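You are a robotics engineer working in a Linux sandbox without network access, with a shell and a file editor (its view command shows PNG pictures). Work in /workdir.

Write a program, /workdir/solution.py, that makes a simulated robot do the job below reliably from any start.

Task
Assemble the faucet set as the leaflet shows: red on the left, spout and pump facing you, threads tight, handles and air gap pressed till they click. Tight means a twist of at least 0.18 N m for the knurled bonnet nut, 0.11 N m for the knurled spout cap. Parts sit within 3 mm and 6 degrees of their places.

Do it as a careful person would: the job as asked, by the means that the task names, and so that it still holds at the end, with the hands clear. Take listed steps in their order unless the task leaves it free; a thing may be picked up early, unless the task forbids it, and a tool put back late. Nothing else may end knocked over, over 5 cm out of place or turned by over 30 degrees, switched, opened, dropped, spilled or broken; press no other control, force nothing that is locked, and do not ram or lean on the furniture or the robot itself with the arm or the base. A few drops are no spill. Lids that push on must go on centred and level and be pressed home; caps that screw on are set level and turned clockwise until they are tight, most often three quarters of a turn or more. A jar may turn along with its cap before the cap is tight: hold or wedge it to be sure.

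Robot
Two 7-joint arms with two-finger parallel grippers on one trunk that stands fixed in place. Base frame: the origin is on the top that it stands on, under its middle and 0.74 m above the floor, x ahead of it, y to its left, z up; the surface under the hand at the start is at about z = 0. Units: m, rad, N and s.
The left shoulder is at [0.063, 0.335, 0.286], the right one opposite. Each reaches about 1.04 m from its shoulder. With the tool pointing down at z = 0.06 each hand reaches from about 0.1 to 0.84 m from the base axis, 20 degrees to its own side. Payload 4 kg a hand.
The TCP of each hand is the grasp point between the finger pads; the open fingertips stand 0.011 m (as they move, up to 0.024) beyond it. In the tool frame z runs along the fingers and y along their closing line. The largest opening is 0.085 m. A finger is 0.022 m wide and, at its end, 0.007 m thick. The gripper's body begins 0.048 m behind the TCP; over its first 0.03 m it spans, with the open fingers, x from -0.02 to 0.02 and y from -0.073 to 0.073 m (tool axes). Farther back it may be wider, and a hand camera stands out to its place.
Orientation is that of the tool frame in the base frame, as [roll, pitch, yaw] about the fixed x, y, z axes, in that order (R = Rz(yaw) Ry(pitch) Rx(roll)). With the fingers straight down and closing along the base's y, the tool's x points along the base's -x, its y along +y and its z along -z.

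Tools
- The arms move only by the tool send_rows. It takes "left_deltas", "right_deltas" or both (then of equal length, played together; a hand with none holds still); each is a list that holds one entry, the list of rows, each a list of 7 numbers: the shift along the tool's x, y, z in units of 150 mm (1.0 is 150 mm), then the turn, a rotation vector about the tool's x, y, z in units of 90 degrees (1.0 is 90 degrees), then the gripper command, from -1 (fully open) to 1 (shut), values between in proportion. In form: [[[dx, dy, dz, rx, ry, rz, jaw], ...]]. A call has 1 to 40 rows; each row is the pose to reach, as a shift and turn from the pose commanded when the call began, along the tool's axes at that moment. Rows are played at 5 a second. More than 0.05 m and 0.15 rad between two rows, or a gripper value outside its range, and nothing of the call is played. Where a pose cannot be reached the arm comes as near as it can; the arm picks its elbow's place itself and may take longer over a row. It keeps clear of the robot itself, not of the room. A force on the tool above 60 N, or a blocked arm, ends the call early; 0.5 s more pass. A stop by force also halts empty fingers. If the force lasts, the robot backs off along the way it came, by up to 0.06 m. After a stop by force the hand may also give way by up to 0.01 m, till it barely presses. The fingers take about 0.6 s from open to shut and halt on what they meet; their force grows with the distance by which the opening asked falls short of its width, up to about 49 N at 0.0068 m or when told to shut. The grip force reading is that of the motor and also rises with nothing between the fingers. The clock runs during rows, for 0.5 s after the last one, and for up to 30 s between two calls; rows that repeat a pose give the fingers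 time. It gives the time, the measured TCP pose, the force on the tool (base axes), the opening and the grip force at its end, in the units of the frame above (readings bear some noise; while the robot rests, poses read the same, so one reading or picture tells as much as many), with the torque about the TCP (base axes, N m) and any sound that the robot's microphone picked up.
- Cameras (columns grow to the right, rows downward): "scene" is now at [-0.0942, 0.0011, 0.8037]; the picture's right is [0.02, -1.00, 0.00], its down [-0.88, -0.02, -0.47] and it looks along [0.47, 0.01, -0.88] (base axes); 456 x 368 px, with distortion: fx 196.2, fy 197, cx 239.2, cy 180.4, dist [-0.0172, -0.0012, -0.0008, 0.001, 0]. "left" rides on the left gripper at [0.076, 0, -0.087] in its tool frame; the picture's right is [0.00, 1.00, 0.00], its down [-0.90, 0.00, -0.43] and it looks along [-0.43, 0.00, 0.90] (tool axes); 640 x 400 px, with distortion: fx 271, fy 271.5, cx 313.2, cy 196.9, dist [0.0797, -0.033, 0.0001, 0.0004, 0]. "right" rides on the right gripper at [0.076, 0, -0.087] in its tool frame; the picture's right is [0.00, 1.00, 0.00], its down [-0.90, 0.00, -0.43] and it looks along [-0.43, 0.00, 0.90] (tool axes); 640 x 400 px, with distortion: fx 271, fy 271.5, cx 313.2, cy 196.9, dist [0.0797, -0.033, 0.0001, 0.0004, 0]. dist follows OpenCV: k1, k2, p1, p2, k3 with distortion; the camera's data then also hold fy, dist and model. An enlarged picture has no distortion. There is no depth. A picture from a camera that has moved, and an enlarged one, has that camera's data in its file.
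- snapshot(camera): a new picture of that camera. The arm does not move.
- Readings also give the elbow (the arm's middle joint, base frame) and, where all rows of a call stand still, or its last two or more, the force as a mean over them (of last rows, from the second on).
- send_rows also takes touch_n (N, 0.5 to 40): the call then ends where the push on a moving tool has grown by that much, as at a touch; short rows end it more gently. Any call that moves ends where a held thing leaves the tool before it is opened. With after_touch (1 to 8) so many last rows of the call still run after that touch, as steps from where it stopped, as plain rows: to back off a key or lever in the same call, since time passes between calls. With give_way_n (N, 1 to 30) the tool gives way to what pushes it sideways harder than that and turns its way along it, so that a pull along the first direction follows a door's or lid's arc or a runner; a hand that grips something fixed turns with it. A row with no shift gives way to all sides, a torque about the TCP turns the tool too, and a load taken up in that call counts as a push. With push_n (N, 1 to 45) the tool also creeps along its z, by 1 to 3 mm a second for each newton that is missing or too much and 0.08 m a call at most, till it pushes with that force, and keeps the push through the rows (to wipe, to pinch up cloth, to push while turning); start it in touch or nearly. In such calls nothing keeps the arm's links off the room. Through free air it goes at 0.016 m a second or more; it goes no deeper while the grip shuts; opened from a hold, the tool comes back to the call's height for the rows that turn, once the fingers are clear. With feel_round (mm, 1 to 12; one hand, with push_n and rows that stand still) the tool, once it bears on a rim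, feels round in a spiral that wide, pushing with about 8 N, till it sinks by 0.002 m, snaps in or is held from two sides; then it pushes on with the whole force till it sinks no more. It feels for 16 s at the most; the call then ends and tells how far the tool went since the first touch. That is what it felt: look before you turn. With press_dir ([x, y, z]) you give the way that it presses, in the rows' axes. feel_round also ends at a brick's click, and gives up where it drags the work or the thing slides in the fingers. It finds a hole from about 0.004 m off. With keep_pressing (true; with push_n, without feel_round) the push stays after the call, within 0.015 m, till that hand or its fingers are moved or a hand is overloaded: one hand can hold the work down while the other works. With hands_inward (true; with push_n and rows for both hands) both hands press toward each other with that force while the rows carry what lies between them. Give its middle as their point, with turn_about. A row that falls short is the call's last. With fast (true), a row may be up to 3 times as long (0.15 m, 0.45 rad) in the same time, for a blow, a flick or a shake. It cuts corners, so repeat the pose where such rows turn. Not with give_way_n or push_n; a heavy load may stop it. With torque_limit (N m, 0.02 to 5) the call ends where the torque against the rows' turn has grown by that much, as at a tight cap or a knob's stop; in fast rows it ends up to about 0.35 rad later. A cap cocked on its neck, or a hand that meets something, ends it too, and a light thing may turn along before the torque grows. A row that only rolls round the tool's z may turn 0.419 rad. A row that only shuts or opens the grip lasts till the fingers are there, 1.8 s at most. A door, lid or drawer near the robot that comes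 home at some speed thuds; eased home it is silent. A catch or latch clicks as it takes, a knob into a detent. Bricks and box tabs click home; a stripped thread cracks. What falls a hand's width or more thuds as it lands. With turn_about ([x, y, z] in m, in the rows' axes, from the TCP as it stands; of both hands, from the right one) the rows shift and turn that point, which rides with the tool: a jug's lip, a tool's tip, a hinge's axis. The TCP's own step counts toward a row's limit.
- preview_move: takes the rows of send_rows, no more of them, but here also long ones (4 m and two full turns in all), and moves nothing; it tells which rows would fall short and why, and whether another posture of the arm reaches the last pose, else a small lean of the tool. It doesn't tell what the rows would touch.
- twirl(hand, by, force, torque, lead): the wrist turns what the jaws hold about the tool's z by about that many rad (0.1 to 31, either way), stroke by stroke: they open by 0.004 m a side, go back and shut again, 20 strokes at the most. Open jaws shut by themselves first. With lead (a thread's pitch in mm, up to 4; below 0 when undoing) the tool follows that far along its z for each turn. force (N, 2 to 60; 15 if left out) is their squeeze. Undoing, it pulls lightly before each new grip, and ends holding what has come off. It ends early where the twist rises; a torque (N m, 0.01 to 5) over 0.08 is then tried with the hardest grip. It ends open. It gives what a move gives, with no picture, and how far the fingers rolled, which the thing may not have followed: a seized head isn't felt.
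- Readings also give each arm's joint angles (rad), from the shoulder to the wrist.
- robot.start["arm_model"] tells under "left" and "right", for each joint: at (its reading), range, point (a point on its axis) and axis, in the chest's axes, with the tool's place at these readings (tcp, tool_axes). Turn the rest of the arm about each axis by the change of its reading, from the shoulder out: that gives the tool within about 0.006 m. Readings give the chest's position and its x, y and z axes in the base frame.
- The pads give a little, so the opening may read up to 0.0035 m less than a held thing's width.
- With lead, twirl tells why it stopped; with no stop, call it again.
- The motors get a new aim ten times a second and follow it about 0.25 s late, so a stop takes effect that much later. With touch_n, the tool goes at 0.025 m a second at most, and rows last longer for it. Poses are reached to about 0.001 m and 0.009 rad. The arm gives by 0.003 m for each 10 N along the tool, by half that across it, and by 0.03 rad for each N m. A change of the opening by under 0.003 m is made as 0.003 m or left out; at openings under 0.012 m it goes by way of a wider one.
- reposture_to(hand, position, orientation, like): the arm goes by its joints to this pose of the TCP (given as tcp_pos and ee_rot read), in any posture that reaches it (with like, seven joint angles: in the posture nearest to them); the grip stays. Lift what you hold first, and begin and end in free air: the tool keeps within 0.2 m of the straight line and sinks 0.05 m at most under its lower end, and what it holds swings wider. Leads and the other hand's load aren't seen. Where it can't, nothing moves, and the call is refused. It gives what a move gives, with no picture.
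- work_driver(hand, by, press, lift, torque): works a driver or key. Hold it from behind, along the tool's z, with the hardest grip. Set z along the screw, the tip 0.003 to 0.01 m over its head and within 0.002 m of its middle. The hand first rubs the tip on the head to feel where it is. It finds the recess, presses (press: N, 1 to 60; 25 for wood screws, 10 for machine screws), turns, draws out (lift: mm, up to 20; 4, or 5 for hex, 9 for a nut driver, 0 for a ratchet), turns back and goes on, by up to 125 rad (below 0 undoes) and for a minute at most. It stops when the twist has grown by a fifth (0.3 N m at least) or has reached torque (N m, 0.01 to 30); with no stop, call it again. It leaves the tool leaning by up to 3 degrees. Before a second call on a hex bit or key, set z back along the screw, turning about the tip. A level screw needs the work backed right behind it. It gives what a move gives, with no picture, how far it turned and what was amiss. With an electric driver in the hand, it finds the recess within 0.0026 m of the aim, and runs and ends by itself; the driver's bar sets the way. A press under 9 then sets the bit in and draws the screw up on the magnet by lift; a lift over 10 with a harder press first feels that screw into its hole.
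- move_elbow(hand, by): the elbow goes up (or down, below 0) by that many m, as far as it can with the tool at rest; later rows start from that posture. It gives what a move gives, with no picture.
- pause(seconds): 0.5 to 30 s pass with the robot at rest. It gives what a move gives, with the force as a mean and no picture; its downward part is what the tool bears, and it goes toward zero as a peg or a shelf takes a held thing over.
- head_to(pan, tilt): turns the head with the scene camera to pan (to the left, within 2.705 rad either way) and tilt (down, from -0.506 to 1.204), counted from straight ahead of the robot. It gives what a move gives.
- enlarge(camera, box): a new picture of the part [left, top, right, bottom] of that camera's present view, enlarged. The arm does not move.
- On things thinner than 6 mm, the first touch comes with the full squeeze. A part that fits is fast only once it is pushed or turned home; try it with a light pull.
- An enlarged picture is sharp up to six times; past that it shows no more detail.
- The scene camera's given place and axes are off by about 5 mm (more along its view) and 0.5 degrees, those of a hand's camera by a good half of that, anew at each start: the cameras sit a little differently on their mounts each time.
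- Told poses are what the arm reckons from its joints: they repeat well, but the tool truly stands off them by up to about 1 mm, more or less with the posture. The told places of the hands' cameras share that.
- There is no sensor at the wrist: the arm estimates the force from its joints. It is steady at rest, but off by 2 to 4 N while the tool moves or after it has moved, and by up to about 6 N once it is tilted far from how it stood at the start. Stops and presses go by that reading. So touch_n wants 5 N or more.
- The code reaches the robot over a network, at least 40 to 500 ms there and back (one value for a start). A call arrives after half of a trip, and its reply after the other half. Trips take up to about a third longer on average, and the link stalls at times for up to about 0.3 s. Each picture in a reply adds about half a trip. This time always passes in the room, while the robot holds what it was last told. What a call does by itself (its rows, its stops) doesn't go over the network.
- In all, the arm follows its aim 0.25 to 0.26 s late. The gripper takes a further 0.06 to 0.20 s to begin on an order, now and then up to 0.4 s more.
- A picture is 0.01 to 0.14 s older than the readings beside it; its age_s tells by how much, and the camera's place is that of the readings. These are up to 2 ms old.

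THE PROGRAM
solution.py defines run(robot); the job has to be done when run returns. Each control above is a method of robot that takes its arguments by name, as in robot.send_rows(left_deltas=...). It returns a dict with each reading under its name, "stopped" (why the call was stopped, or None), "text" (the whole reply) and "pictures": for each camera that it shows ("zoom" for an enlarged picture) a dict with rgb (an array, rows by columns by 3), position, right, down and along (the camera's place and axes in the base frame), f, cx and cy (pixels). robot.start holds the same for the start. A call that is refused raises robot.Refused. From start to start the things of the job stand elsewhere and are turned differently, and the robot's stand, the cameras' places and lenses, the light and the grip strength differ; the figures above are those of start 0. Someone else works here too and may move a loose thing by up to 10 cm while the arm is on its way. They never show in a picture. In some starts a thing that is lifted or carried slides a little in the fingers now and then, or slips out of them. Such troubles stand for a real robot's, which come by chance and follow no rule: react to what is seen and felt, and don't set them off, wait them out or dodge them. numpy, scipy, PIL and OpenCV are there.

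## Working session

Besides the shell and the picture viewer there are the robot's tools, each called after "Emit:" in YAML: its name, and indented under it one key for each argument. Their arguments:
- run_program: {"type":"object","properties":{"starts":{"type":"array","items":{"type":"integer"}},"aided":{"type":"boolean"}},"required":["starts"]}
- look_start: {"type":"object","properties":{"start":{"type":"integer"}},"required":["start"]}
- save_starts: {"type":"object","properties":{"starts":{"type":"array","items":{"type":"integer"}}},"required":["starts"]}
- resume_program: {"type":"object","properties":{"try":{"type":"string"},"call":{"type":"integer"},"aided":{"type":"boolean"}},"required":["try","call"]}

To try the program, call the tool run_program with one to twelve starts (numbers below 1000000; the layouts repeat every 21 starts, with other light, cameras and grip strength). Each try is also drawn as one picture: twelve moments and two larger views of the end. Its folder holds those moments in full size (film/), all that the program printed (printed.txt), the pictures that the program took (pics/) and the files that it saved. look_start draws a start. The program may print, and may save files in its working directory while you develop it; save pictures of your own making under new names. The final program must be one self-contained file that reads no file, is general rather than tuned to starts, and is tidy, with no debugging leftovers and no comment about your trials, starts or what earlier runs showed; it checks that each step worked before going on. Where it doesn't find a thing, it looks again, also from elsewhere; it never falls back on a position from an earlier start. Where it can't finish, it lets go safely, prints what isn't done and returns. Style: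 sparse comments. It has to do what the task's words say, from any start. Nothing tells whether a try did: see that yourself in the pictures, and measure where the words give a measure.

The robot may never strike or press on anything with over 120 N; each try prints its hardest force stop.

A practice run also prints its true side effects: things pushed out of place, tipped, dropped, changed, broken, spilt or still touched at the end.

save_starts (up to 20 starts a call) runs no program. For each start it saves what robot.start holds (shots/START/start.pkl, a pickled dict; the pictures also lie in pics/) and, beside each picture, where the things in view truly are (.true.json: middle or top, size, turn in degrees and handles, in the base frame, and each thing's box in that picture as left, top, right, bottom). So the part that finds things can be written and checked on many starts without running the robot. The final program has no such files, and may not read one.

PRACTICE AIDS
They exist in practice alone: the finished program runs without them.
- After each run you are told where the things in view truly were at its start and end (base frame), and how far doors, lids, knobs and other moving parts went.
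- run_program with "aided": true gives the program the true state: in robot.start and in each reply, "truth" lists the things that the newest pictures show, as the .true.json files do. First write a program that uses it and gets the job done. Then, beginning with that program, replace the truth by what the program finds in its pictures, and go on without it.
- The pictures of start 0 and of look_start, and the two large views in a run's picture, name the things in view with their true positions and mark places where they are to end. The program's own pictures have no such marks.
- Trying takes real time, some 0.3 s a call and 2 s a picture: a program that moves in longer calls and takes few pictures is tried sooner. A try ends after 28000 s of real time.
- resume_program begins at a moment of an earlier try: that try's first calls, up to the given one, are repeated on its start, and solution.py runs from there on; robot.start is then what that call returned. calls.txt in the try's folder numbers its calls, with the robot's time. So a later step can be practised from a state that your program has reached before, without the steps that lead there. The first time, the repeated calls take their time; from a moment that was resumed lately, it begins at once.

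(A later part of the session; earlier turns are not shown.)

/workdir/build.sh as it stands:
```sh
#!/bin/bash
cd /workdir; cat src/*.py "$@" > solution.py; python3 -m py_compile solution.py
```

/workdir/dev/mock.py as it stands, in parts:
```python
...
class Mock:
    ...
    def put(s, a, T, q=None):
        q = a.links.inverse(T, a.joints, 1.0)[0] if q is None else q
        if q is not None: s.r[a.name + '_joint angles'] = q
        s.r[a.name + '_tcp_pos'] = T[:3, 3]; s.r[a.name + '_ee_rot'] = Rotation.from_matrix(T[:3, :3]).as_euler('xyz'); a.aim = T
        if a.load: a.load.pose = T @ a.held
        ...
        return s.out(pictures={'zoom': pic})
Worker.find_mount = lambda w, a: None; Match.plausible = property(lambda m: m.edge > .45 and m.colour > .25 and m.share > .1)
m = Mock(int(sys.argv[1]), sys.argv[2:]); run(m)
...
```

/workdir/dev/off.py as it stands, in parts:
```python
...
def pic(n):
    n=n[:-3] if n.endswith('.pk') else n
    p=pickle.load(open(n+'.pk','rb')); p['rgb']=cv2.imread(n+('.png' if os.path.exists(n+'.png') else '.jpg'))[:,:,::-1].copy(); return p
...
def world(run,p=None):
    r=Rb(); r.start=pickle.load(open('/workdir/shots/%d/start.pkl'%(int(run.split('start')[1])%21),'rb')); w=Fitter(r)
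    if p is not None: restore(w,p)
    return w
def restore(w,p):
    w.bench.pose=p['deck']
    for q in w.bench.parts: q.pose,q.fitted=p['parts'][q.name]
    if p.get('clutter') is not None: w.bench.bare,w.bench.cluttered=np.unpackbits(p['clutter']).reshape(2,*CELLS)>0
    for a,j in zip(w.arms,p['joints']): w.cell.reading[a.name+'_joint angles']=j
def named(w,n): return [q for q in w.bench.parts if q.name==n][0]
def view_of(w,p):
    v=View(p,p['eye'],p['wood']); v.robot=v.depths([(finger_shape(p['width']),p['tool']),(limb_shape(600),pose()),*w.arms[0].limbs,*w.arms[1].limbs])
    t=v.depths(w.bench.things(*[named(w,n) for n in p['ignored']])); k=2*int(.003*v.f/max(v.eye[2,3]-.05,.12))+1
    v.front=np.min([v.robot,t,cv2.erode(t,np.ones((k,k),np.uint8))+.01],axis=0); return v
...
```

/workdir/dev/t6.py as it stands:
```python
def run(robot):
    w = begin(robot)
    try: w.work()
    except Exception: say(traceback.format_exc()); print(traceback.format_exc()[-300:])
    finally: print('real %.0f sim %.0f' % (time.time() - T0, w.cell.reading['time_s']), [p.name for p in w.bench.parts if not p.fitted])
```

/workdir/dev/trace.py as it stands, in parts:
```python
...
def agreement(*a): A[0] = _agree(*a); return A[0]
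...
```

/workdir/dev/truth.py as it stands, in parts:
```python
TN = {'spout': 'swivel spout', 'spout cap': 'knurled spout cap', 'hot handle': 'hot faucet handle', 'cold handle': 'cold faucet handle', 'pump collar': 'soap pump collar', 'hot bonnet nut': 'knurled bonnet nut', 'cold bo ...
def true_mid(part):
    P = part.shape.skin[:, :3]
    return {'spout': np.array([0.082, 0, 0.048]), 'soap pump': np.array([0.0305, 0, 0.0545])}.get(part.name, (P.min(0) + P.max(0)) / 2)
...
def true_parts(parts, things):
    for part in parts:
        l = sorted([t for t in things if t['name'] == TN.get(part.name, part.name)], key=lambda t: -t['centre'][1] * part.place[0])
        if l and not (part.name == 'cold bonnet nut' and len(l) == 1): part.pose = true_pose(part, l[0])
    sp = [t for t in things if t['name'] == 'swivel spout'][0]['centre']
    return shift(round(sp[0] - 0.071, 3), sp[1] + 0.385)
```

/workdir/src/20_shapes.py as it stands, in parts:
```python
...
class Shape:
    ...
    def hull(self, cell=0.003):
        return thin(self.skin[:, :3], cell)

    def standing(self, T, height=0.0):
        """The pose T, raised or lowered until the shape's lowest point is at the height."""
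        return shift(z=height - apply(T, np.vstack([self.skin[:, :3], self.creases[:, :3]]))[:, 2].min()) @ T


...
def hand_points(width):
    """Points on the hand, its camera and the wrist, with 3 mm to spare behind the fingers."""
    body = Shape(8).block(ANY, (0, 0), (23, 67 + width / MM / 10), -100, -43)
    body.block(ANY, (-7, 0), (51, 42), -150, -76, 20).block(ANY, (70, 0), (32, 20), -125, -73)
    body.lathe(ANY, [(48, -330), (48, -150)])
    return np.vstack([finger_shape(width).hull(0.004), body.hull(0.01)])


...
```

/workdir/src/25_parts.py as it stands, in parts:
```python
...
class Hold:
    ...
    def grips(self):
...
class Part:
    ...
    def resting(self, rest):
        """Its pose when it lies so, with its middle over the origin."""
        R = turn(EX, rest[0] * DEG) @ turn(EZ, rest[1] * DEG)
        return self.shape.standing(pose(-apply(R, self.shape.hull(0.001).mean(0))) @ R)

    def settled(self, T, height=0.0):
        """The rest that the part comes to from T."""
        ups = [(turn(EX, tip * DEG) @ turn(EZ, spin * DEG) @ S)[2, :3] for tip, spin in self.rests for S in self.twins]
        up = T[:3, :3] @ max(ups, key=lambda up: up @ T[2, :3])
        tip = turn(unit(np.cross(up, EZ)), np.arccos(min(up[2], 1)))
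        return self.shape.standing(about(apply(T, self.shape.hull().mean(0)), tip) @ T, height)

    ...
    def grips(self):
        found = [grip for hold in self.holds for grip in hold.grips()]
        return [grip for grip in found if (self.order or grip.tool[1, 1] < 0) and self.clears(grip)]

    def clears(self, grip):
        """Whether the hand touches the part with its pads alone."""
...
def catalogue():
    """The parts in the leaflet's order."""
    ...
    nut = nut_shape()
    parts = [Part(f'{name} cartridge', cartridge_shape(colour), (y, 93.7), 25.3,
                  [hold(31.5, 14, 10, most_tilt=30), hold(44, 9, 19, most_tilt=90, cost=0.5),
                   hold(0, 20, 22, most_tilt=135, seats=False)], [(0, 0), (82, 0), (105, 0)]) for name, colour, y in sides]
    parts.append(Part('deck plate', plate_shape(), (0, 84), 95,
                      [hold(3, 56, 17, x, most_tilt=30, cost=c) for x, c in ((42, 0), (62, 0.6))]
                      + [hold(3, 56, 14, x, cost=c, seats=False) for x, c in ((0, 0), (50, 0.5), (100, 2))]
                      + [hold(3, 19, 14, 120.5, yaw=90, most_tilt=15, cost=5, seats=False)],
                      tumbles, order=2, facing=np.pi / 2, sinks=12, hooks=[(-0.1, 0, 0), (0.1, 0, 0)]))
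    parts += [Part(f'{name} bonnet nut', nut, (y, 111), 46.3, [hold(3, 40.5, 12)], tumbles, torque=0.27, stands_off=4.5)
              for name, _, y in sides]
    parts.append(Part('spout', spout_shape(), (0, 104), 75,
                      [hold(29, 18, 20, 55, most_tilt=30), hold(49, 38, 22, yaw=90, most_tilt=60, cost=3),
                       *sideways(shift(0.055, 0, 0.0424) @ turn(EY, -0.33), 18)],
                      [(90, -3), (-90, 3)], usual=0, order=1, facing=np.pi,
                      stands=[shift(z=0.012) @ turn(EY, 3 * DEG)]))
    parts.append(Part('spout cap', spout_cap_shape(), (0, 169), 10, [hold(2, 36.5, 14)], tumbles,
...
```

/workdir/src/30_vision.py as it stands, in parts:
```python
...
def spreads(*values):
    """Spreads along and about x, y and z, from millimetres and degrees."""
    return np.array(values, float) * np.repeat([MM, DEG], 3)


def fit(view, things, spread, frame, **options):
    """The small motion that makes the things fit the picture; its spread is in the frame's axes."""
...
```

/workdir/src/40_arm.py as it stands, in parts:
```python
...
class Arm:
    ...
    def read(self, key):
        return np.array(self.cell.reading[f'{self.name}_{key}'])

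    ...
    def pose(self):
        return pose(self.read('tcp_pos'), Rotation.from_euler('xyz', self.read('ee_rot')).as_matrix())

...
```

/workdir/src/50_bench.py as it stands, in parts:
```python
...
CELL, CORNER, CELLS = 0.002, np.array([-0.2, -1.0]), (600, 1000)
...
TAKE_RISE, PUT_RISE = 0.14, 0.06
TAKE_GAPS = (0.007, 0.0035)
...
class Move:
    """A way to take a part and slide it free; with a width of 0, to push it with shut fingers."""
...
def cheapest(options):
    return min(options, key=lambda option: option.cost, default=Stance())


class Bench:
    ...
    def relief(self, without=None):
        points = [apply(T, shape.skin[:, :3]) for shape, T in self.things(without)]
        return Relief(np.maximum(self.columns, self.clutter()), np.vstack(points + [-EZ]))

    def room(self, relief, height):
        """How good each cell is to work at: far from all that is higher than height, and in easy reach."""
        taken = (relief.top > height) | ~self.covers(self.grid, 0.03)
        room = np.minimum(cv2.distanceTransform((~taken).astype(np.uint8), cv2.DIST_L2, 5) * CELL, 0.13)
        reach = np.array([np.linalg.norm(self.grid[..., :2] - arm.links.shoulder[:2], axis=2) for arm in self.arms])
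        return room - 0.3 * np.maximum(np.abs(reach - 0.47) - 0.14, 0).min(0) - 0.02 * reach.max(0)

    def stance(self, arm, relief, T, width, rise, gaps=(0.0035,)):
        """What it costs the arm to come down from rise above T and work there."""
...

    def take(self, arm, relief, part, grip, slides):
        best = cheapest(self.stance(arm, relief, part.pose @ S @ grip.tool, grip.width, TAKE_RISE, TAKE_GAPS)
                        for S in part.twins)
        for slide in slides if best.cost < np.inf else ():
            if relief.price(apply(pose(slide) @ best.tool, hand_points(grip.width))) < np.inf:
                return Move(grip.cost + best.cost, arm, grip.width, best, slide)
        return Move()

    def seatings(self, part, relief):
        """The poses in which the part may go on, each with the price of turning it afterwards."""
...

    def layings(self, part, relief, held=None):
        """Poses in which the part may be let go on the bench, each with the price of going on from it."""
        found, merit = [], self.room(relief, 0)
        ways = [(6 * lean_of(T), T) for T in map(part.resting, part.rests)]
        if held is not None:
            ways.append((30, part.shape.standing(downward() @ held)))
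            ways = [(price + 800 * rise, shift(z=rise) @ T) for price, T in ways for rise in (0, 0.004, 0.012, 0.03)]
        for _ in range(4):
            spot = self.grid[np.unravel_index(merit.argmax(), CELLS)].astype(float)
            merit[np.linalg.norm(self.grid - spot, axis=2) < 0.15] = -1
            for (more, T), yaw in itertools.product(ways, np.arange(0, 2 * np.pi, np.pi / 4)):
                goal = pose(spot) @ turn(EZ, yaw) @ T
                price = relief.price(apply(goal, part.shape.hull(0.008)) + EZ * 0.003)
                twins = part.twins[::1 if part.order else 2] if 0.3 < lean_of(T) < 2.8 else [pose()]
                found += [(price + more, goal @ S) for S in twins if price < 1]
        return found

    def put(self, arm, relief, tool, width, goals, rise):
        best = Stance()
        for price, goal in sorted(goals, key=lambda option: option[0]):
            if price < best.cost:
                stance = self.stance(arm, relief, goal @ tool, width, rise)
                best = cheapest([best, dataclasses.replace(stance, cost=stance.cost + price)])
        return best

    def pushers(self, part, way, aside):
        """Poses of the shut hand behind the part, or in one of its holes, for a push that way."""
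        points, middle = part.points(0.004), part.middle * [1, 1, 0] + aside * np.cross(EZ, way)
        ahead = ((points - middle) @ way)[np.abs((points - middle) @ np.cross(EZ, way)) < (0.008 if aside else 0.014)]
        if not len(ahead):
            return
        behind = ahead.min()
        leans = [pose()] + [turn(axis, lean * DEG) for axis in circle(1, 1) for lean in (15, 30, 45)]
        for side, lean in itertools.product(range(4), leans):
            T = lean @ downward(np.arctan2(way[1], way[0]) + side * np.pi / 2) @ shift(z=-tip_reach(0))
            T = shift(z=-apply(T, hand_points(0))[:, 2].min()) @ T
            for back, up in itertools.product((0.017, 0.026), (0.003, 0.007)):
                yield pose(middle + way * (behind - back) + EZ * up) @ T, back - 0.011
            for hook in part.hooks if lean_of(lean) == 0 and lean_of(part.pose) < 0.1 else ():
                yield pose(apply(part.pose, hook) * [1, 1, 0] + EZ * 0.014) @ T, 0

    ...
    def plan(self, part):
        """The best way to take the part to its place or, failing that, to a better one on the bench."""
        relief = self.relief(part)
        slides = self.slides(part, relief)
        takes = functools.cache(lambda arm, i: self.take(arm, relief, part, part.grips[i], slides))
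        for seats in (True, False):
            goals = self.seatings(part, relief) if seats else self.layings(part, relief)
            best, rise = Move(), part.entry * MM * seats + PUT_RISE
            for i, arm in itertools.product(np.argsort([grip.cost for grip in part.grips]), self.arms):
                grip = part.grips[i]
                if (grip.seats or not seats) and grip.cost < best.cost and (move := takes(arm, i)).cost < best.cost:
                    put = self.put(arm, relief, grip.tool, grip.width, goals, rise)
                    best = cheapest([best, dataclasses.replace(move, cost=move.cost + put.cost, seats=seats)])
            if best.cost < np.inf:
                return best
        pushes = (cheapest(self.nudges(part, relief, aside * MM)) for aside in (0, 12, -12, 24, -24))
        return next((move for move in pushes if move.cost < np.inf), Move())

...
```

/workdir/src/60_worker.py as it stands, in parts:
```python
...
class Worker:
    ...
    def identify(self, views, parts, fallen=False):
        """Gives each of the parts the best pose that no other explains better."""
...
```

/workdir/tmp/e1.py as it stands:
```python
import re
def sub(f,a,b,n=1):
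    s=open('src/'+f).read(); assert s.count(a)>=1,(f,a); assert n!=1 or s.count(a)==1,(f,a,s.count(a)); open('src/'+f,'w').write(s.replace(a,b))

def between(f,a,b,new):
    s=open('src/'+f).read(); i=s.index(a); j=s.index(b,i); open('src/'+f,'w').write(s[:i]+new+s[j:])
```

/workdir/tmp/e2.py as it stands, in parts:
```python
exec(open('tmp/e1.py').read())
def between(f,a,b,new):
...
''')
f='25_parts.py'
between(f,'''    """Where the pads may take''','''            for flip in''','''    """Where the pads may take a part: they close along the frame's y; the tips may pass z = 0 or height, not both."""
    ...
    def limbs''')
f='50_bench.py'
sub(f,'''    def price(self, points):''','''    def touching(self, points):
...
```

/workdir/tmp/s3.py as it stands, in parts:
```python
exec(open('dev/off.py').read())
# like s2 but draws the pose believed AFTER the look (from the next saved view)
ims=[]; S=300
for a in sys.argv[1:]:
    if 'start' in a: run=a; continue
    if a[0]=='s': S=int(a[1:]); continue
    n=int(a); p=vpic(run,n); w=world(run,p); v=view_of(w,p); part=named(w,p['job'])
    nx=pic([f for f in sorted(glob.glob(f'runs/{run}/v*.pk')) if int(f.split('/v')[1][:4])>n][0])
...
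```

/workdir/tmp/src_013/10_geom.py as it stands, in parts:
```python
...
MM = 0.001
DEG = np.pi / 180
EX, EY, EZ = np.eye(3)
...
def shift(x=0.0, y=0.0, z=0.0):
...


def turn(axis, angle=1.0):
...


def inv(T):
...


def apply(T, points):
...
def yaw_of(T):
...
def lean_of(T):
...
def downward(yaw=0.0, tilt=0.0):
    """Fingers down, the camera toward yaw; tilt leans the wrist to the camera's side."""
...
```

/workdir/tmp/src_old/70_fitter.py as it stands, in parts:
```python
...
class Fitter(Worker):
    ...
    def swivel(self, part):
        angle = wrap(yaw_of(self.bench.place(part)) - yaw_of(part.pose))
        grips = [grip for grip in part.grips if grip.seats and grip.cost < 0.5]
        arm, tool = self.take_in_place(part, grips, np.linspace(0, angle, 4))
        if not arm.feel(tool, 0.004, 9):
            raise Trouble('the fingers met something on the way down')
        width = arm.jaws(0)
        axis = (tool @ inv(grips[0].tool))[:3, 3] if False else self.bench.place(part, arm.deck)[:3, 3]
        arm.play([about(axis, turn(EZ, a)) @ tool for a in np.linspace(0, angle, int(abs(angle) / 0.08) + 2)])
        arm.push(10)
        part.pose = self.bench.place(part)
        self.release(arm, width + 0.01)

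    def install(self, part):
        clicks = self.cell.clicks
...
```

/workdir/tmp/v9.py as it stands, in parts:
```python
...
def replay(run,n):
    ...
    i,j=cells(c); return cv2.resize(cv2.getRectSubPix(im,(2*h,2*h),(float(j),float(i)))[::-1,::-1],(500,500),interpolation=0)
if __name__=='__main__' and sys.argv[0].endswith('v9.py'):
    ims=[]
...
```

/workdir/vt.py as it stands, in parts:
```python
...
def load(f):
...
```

```bash
cd /workdir
sed -i 's/Match.plausible = property(lambda m: m.edge > .45 and m.colour > .25 and m.share > .1)/Match.plausible = lambda m, e=0: m.edge > .45 and m.colour > .25 and m.share > .1/' dev/mock.py; head -8 dev/mock.py | cut -c1-200
cat > tmp/p2.py <<'EOF'
sys_argv=__import__('sys').argv; exec(open('tmp/v9.py').read().split("if __name__")[0])
def show(m): return 'NONE' if m.cost==np.inf else '%s t%.0f w%.0f c%.1f %s slide%s'%(m.arm.name[0],np.arccos(-m.take.tool[2,2])/DEG,m.width/MM,m.cost,'S' if m.seats else 'lay',np.round(m.slide[:2]/MM))
for run,n in (('013_start31',596),('013_start27',130)):
    w,p=replay(run,n); part=named(w,p['job']); part.pose=part.settled(part.pose); t=time.time(); print(run,show(w.bench.plan(part)),'%.0fs'%(time.time()-t))
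w,p=replay('013_start38',300); b=w.bench
for part in b.parts:
    if part.name.startswith('cold'): continue
    out=[]; keep=part.pose
    for rest in part.rests[1:] if len(part.rests)>2 else part.rests:
        part.pose=shift(.52,-.1)@turn(EZ,.7)@part.resting(rest); t=time.time(); m=b.plan(part); s=show(m)
        if m.width and not m.seats:
            held=inv(m.take.tool)@part.pose; r=b.relief(part); put=b.put(m.arm,r,inv(held),m.width,b.layings(part,r,held),PUT_RISE); s+=' ->lean %.0f t%.0f'%(lean_of(put.tool@held)/DEG,np.arccos(-put.tool[2,2])/DEG)
        elif m.width: s+=' g%.0f'%(180-lean_of(inv(part.pose)@m.take.tool)/DEG)
        out.append('%s: %s %.0fs'%(rest[0],s,time.time()-t))
    part.pose=keep; print(part.name,' | '.join(out),flush=True)
EOF
(OMP_NUM_THREADS=1 python3 dev/mock.py 1 2>&1 | tail -8 | cut -c1-250) & OMP_NUM_THREADS=1 python3 tmp/p2.py; wait
```

```text
"""A crude kinematic stand-in for the robot, to catch Python errors. usage: mock.py layout [fault ...]"""
import sys, os, json, pickle, glob, time
os.makedirs('/workdir/tmp/mock', exist_ok=True); os.chdir('/workdir/tmp/mock')
for f in glob.glob('*'): os.remove(f)
for _f in sorted(glob.glob('/workdir/src/*.py')) + ['/workdir/dev/truth.py', '/workdir/dev/trace.py', '/workdir/dev/t6.py']: exec(compile(open(_f).read(), _f, 'exec'))
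RGB = np.array([(150, 122, 82), (150, 150, 150), (215, 160, 35), (170, 30, 30), (40, 60, 170), (30, 130, 60), (190, 190, 195), (45, 45, 45)], float)
class Mock:
    class Refused(Exception): pass
013_start31 l t30 w0 c-4.1 lay slide[-90.   0.] 2s
013_start27 l tnan w19 c7.6 lay slide[15.  0.] 0s
hot cartridge 82: l t30 w0 c3.3 lay slide[ 0. 81.] 4s | 105: l t30 w0 c3.3 lay slide[ 0. 81.] 4s
deck plate 180: l t15 w56 c35.9 lay slide[0. 0.] ->lean 180 t15 1s | 90: NONE 7s
hot bonnet nut 180: r t30 w0 c3.3 lay slide[ 0. 90.] 4s | 90: r t30 w0 c3.1 lay slide[ 0. 90.] 4s
spout 90: r t15 w0 c4.2 lay slide[ 0. 90.] 7s | -90: r t30 w38 c15.3 lay slide[0. 0.] ->lean 90 t30 0s
spout cap 180: r t30 w0 c3.4 lay slide[ 0. 90.] 4s | 90: r t30 w0 c3.2 lay slide[ 0. 81.] 4s
hot handle 180: l t30 w49 c23.0 lay slide[0. 0.] ->lean 90 t60 1s | 90: r t30 w0 c7.1 lay slide[ 0. 81.] 4s
air gap cap 180: r t30 w0 c3.1 lay slide[ 0. 90.] 4s | 90: r t30 w0 c3.0 lay slide[ 0. 90.] 4s
pump collar 180: r t30 w0 c3.2 lay slide[ 0. 90.] 4s | 90: r t30 w0 c6.7 lay slide[ 0. 81.] 4s
air gap cover 180: l t30 w0 c7.0 lay slide[ 0. 81.] 4s | 90: r t30 w0 c3.5 lay slide[ 0. 81.] 4s
soap pump 90: r t30 w0 c3.6 lay slide[ 0. 90.] 4s | -90: l t45 w0 c7.6 lay slide[ 0. 81.] 4s
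deck plate: it cannot be taken in a way that fits
deck plate: it cannot be taken in a way that fits
deck plate: it cannot be taken in a way that fits
deck plate: it cannot be taken in a way that fits
deck plate: it cannot be taken in a way that fits
Not done, since it gave up on the deck plate: deck plate, hot bonnet nut, cold bonnet nut, spout, spout cap, hot handle, cold handle, air gap cap, pump collar, air gap cover, soap pump, last look
real 138 sim 710 ['deck plate', 'hot bonnet nut', 'cold bonnet nut', 'spout', 'spout cap', 'hot handle', 'cold handle', 'air gap cap', 'pump collar', 'air gap cover', 'soap pump']
true off [('deck plate', np.float64(240.0)), ('hot bonnet nut', np.float64(356.0)), ('cold bonnet nut', np.float64(298.0)), ('spout', np.float64(425.0)), ('spout cap', np.float64(524.0)), ('hot handle', np.float64(201.0)), ('cold handle', np.float64(/workdir/tmp/p2.py:2: RuntimeWarning: invalid value encountered in arccos
  def show(m): return 'NONE' if m.cost==np.inf else '%s t%.0f w%.0f c%.1f %s slide%s'%(m.arm.name[0],np.arccos(-m.take.tool[2,2])/DEG,m.width/MM,m.cost,'S' if m.seats else 'lay',np.round(m.slide[:2]/MM))
```

```bash
cd /workdir; grep -A14 -m1 "===== deck" tmp/mock/log.txt | cut -c1-170; python3 - <<'EOF'
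s=open('tmp/p2.py').read()
s=s.replace("for run,n in (('013_start31',596),('013_start27',130)):","for run,n in ():").replace("shift(.52,-.1)","pose(SP)").replace("for part in b.parts:\n    if part.name.s","SP=b.grid[np.unravel_index(b.room(b.relief(),0).argmax(),CELLS)].astype(float); print(SP)\nfor part in b.parts:\n    if part.name.s").replace("np.arccos(-m.take.tool[2,2])/DEG","180-lean_of(m.take.tool)/DEG")
open('tmp/p2.py','w').write(s)
EOF
python3 tmp/p2.py
```

```text
===== deck plate real 28
115 t115 seek deck plate [157.8 152.8  20.2] 
    > 119 reposture_to jump travel 
    > 122 reposture_to jump travel 
123 t123 confirm True like 0.82 0.90 0.70 #0 
127 t127 confirm True like 0.78 0.89 0.79 #0 
127 t127 approach right w56 open 70 tilt 30 cost 29.7 0.7 seats False at [159.5 164.6  26.4] slide [0. 0. 0.]
129 t129 reach_in miss [ 0. -0. -0.]
133 load w56.0 moved [0.5 0.  0.1] [-0.  -0.3 -0. ]  like 0.79 0.92 0.71 #0 
136 load w56.0 moved [-0.  0. -0.] [0. 0. 0.]  like 0.78 0.93 0.71 #0 
139 t139 lay_down 
142 t142 confirm True like 0.77 0.88 1.00 #2 
146 t146 confirm True like 0.86 0.97 0.88 #2 
146 t146 approach right w56 open 70 tilt 28 cost 29.5 0.1 seats False at [616.3 -86.2  30.8] slide [0. 0. 0.]
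148 t148 reach_in miss [ 0. -0.  0.]
[ 0.08 -0.16  0.  ]
hot cartridge 82: l t39 w9 c2.6 S slide[0. 0.] g45 0s | 105: l t15 w20 c12.3 lay slide[0. 0.] ->lean 82 t8 1s
deck plate 180: l t15 w56 c31.6 lay slide[0. 0.] ->lean 180 t15 1s | 90: NONE 1s
hot bonnet nut 180: l t45 w40 c18.5 lay slide[0. 0.] ->lean 90 t45 2s | 90: l t47 w40 c3.4 S slide[0. 0.] g45 0s
spout 90: l t3 w18 c10.4 lay slide[0. 0.] ->lean 90 t3 1s | -90: l t3 w18 c10.4 lay slide[0. 0.] ->lean 90 t3 1s
spout cap 180: l t60 w36 c16.9 lay slide[0. 0.] ->lean 90 t33 2s | 90: l t47 w36 c2.7 S slide[0. 0.] g45 0s
hot handle 180: l t75 w49 c15.8 lay slide[0. 0.] ->lean 90 t15 2s | 90: l t30 w49 c5.9 S slide[0. 0.] g60 0s
air gap cap 180: l t45 w35 c18.5 lay slide[0. 0.] ->lean 90 t45 2s | 90: l t47 w35 c4.9 S slide[0. 0.] g45 0s
pump collar 180: l t45 w40 c18.5 lay slide[0. 0.] ->lean 90 t45 2s | 90: l t47 w40 c4.5 S slide[0. 0.] g45 0s
air gap cover 180: l t60 w43 c16.9 lay slide[0. 0.] ->lean 90 t33 2s | 90: l t47 w43 c8.4 S slide[0. 0.] g45 0s
soap pump 90: l t8 w7 c10.4 lay slide[0. 0.] ->lean 90 t8 1s | -90: l t0 w26 c10.6 S slide[0. 0.] g90 0s
```

```bash
cd /workdir; cat > tmp/e3.py <<'EOF'
exec(open('tmp/e1.py').read())
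f='25_parts.py'
sub(f,"                      tumbles, order=2,","                      [(0, 0)], order=2,")
f='50_bench.py'
between(f,"    def take(","        for slide in slides if",'''    def take(self, arm, relief, part, T, grip, slides=(np.zeros(3),)):
        best = cheapest(self.stance(arm, relief, T @ S @ grip.tool, grip.width, TAKE_RISE, TAKE_GAPS) for S in part.twins)
''')
between(f,"    def layings(","    def put(",'''    def layings(self, part, relief, held=None):
        """Poses in which the part may be let go on the bench, each with the price of going on from it."""
        found, merit = [], self.room(relief, 0)
        seaters = self.puts(part, relief, [grip for grip in part.grips if grip.seats], self.seatings(part, relief),
                            part.entry * MM + PUT_RISE)
        ways = [part.resting(rest) for rest in part.rests] + ([] if held is None else [downward() @ held])
        for _ in range(4):
            spot = self.grid[np.unravel_index(merit.argmax(), CELLS)].astype(float)
            merit[np.linalg.norm(self.grid - spot, axis=2) < 0.15] = -1
            for (i, T), yaw in itertools.product(enumerate(ways), np.arange(0, 2 * np.pi, np.pi / 4)):
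                goal = part.shape.standing(pose(spot) @ turn(EZ, yaw) @ T)
                price = relief.price(apply(goal, part.shape.hull(0.008)) + EZ * 0.003)
                if price < 1:
                    onward = self.best_move(part, goal, relief, seaters).cost if i < len(part.rests) else np.inf
                    price += min(onward, 20 + 3 * lean_of(T) + 10 * (i == len(part.rests)))
                    twins = part.twins[::1 if part.order else 2] if 0.3 < lean_of(T) < 2.8 else [pose()]
                    found += [(price + 800 * rise, shift(z=rise) @ goal @ S) for S in twins
                              for rise in ([0] if held is None else [0, 0.004, 0.012, 0.03])]
        return found

''')
sub(f,'''    def pushers(''','''    def puts(self, part, relief, grips, goals, rise):
        """The arms and grips that get the part to one of the goals, the cheapest first."""
        found = [(self.put(arm, relief, grip.tool, grip.width, goals, rise).cost, arm, grip)
                 for arm, grip in itertools.product(self.arms, grips)]
        return sorted((option for option in found if option[0] < np.inf), key=lambda option: option[0] + option[2].cost)

    def best_move(self, part, T, relief, puts, slides=(np.zeros(3),)):
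        best = Move()
        for price, arm, grip in puts:
            if price + grip.cost < best.cost:
                move = self.take(arm, relief, part, T, grip, slides)
                best = cheapest([best, dataclasses.replace(move, cost=move.cost + price)])
        return best

    def pushers(''')
between(f,"        takes = functools.cache(","        pushes = (",'''        grips = [grip for grip in part.grips
                 if any(self.take(arm, relief, part, part.pose, grip, slides).cost < np.inf for arm in self.arms)]
        puts = self.puts(part, relief, [grip for grip in grips if grip.seats], self.seatings(part, relief),
                         part.entry * MM + PUT_RISE)
        best = dataclasses.replace(self.best_move(part, part.pose, relief, puts, slides), seats=True)
        if grips and best.cost > 12:
            puts = self.puts(part, relief, grips, self.layings(part, relief), PUT_RISE)
            move = self.best_move(part, part.pose, relief, puts, slides)
            best = move if move.cost + 6 < best.cost else best
        if best.cost < np.inf:
            return best
''')
EOF
python3 tmp/e3.py; cat > tmp/p3.py <<'EOF'
exec(open('tmp/v9.py').read().split("if __name__")[0])
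w,p=replay('013_start38',240); b=w.bench; part=named(w,'spout'); print(p['job'])
for h in part.holds: print(h.width,[(round(180-lean_of(g.tool)/DEG),part.clears(g)) for g in h.grips()][::2])
r=b.relief(part); print([(round(c,1),a.name,g.width,round(180-lean_of(g.tool)/DEG)) for c,a,g in b.puts(part,r,[g for g in part.grips if g.seats and g.width>.03],b.seatings(part,r),.135)][::2])
EOF
python3 tmp/p3.py; python3 tmp/p2.py
```

```text
cold bonnet nut
18 [(30, np.True_), (15, np.True_), (0, np.True_), (15, np.True_), (30, np.False_)]
38 [(60, np.True_), (45, np.True_), (30, np.True_), (15, np.True_), (0, np.True_), (15, np.True_), (30, np.True_), (45, np.True_), (60, np.True_)]
18 [(99, np.True_), (95, np.True_), (90, np.True_), (85, np.True_), (81, np.True_)]
18 [(99, np.True_), (95, np.True_), (90, np.True_), (85, np.True_), (81, np.True_)]
[(np.float64(0.8), 'left', 0.038, 0), (np.float64(0.8), 'right', 0.038, 0), (np.float64(0.8), 'left', 0.038, 15), (np.float64(0.8), 'right', 0.038, 15), (np.float64(0.9), 'right', 0.038, 15), (np.float64(0.9), 'left', 0.038, 15), (np.float64(1.0), 'left', 0.038, 30), (np.float64(1.1), 'right', 0.038, 30), (np.float64(1.1), 'right', 0.038, 30), (np.float64(1.3), 'left', 0.038, 45), (np.float64(1.5), 'right', 0.038, 45), (np.float64(3.3), 'left', 0.038, 30), (np.float64(2.2), 'left', 0.038, 60), (np.float64(3.7), 'right', 0.038, 45), (np.float64(4.1), 'left', 0.038, 45), (np.float64(4.0), 'right', 0.038, 60), (np.float64(4.3), 'right', 0.038, 60), (np.float64(4.6), 'left', 0.038, 60)]
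[ 0.08 -0.16  0.  ]
hot cartridge 82: l t39 w9 c2.6 S slide[0. 0.] g45 1s | 105: l t15 w20 c5.3 lay slide[0. 0.] ->lean 82 t8 14s
deck plate 0: l t0 w56 c2.0 lay slide[0. 0.] ->lean 0 t0 1s
hot bonnet nut 180: l t45 w40 c11.1 lay slide[0. 0.] ->lean 90 t45 12s | 90: l t47 w40 c3.4 S slide[0. 0.] g45 1s
spout 90: l t3 w18 c25.7 lay slide[0. 0.] ->lean 90 t3 1s | -90: l t3 w18 c25.7 lay slide[0. 0.] ->lean 90 t3 1s
spout cap 180: l t60 w36 c9.2 lay slide[0. 0.] ->lean 90 t33 11s | 90: l t47 w36 c2.7 S slide[0. 0.] g45 1s
hot handle 180: l t75 w49 c10.2 lay slide[0. 0.] ->lean 90 t15 8s | 90: l t30 w49 c5.9 S slide[0. 0.] g60 0s
air gap cap 180: l t45 w35 c12.8 lay slide[0. 0.] ->lean 90 t45 15s | 90: l t47 w35 c4.9 S slide[0. 0.] g45 1s
pump collar 180: l t45 w40 c10.5 lay slide[0. 0.] ->lean 90 t45 12s | 90: l t47 w40 c4.5 S slide[0. 0.] g45 1s
air gap cover 180: l t60 w43 c9.5 lay slide[0. 0.] ->lean 90 t33 15s | 90: l t47 w43 c8.4 S slide[0. 0.] g45 1s
soap pump 90: l t8 w7 c7.0 lay slide[0. 0.] ->lean 90 t8 5s | -90: l t0 w26 c10.6 S slide[0. 0.] g90 0s
```

```bash
cd /workdir; cat > tmp/p3.py <<'EOF'
exec(open('tmp/v9.py').read().split("if __name__")[0])
w,p=replay('013_start38',240); b=w.bench; part=named(w,'spout'); r=b.relief(part)
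T=shift(.15,-.1)@turn(EZ,1.57)@part.resting(part.rests[0])
for g in part.grips:
    if g.width>.03 and 180-lean_of(g.tool)/DEG>55:
        t=T@g.tool; P=apply(t,hand_points(.045)); print(180-lean_of(t)/DEG,t[:3,3],P[:,2].min(),r.price(P),[b.stance(a,r,t,g.width,TAKE_RISE,TAKE_GAPS).cost for a in b.arms], b.take(b.arms[0],r,part,T,g).cost)
w,p=replay('013_start38',300); b=w.bench; part=named(w,'spout'); r=b.relief(part); print(p['job'])
EOF
python3 tmp/p3.py
```

```text
149.86427443653267 [ 0.18 -0.15  0.01] -0.2997630988496444 inf [inf, inf] inf
30.135725563467332 [ 0.18 -0.15  0.03] 0.006274054368785111 inf [inf, inf] inf
30.135725563467332 [ 0.18 -0.15  0.03] 0.006365642292210271 inf [inf, inf] inf
149.86427443653267 [ 0.18 -0.15  0.01] -0.29971620377012065 inf [inf, inf] inf
spout cap
```

```bash
cd /workdir; cat > tmp/v10.py <<'EOF'
exec(open('dev/off.py').read())
# survey replay: deck fits and identification errors
for run in sys.argv[1:]:
    w=world(run); b=w.bench; s=int(run.split('start')[1])%21
    th=list({(t['name'],tuple(t['centre'])):t for cam in ('scene','left','right') for t in json.load(open(f'shots/{s}/pics/000_{cam}.true.json'))['things']}.values())
    ref=catalogue(); F=true_parts(ref,th); out=[]
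    for f in sorted(glob.glob(f'runs/{run}/v*_sight_deck.pk')):
        p=pic(f); restore(w,p); v=view_of(w,p); v.front=v.robot; T=b.pose
        for far, angle in ((5, 2.5), (2, 1), (0.7, 0.3)): T = fit(v, [(b.valve, T), (b.deck, T)], spreads(far, far, 0.3, 0.05, 0.05, angle), T) @ T
        out.append('%.1f/%.2f'%(yaw_of(T)/DEG,agreement(v,[(b.valve,T),(b.deck,T)])))
    vs=[]
    for f in sorted(glob.glob(f'runs/{run}/v*_survey.pk')): p=pic(f); restore(w,p); vs.append(view_of(w,p))
    w.identify(vs,b.parts); bad=[]
    for q in b.parts:
        e=None if q.pose is None else min([np.linalg.norm(apply(q.pose,true_mid(q))-t['centre']) for t in th if t['name']==TN.get(q.name,q.name)] or [-1])
        if e is None or e>.008 or e<0: bad.append((q.name,e and round(e/MM)))
    print(run[9:],*out,bad,flush=True)
EOF
(OMP_NUM_THREADS=1 python3 dev/mock.py 1 2>&1 | tail -5 | cut -c1-200) & OMP_NUM_THREADS=1 python3 tmp/v10.py $(cd runs; ls -d 013_start*); wait
```

```text
21 -0.3/0.78 0.2/0.79 -0.1/0.75 -0.0/0.78 []
23 -0.2/0.75 0.1/0.75 -0.2/0.70 -0.1/0.71 []
24 -0.1/0.74 -0.1/0.78 -0.0/0.76 0.0/0.74 [('spout cap', 9), ('pump collar', -1000)]
27 -0.1/0.80 0.2/0.76 0.5/0.80 -0.1/0.78 []
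28 -0.3/0.77 0.0/0.77 -0.0/0.75 0.0/0.77 [('spout cap', 9)]
29 0.1/0.76 0.1/0.79 0.1/0.74 0.1/0.76 []
30 -0.1/0.80 0.2/0.85 0.1/0.72 -0.2/0.77 []
31 -0.2/0.81 0.1/0.77 0.2/0.73 0.3/0.73 []
35 -0.3/0.82 -0.1/0.74 0.3/0.73 -0.1/0.72 [('cold bonnet nut', None)]
37 0.1/0.72 0.2/0.72 -0.1/0.74 -0.1/0.75 []
38 -0.0/0.70 0.1/0.76 -0.0/0.73 0.1/0.74 [('spout cap', 9)]
39 0.1/0.73 0.0/0.75 0.2/0.73 0.2/0.73 []
last look: the spout is not seen in its place
last look: the spout is not seen in its place
Not done, since it gave up on the last look: last look
real 304 sim 1144 []
true off []
```

```bash
cd /workdir; grep inspect tmp/mock/log.txt | tail -2 | cut -c1-150; ./build.sh dev/truth.py dev/trace.py dev/drop.py; df -h /workdir | tail -1
```

```text
1130 inspect False like 0.91 0.47 0.62 #0 / 0.91 0.47 0.62 #0 off [ 1.1 -0.5  6. ] lean 7.8 yaw 0.0 None
1138 inspect False like 0.89 0.46 0.62 #0 / 0.92 0.48 0.63 #0 off [ 1.1 -0.5  6.1] lean 7.9 yaw -0.0 None
/dev/vda        252G  3.2G   78G   4% /
```

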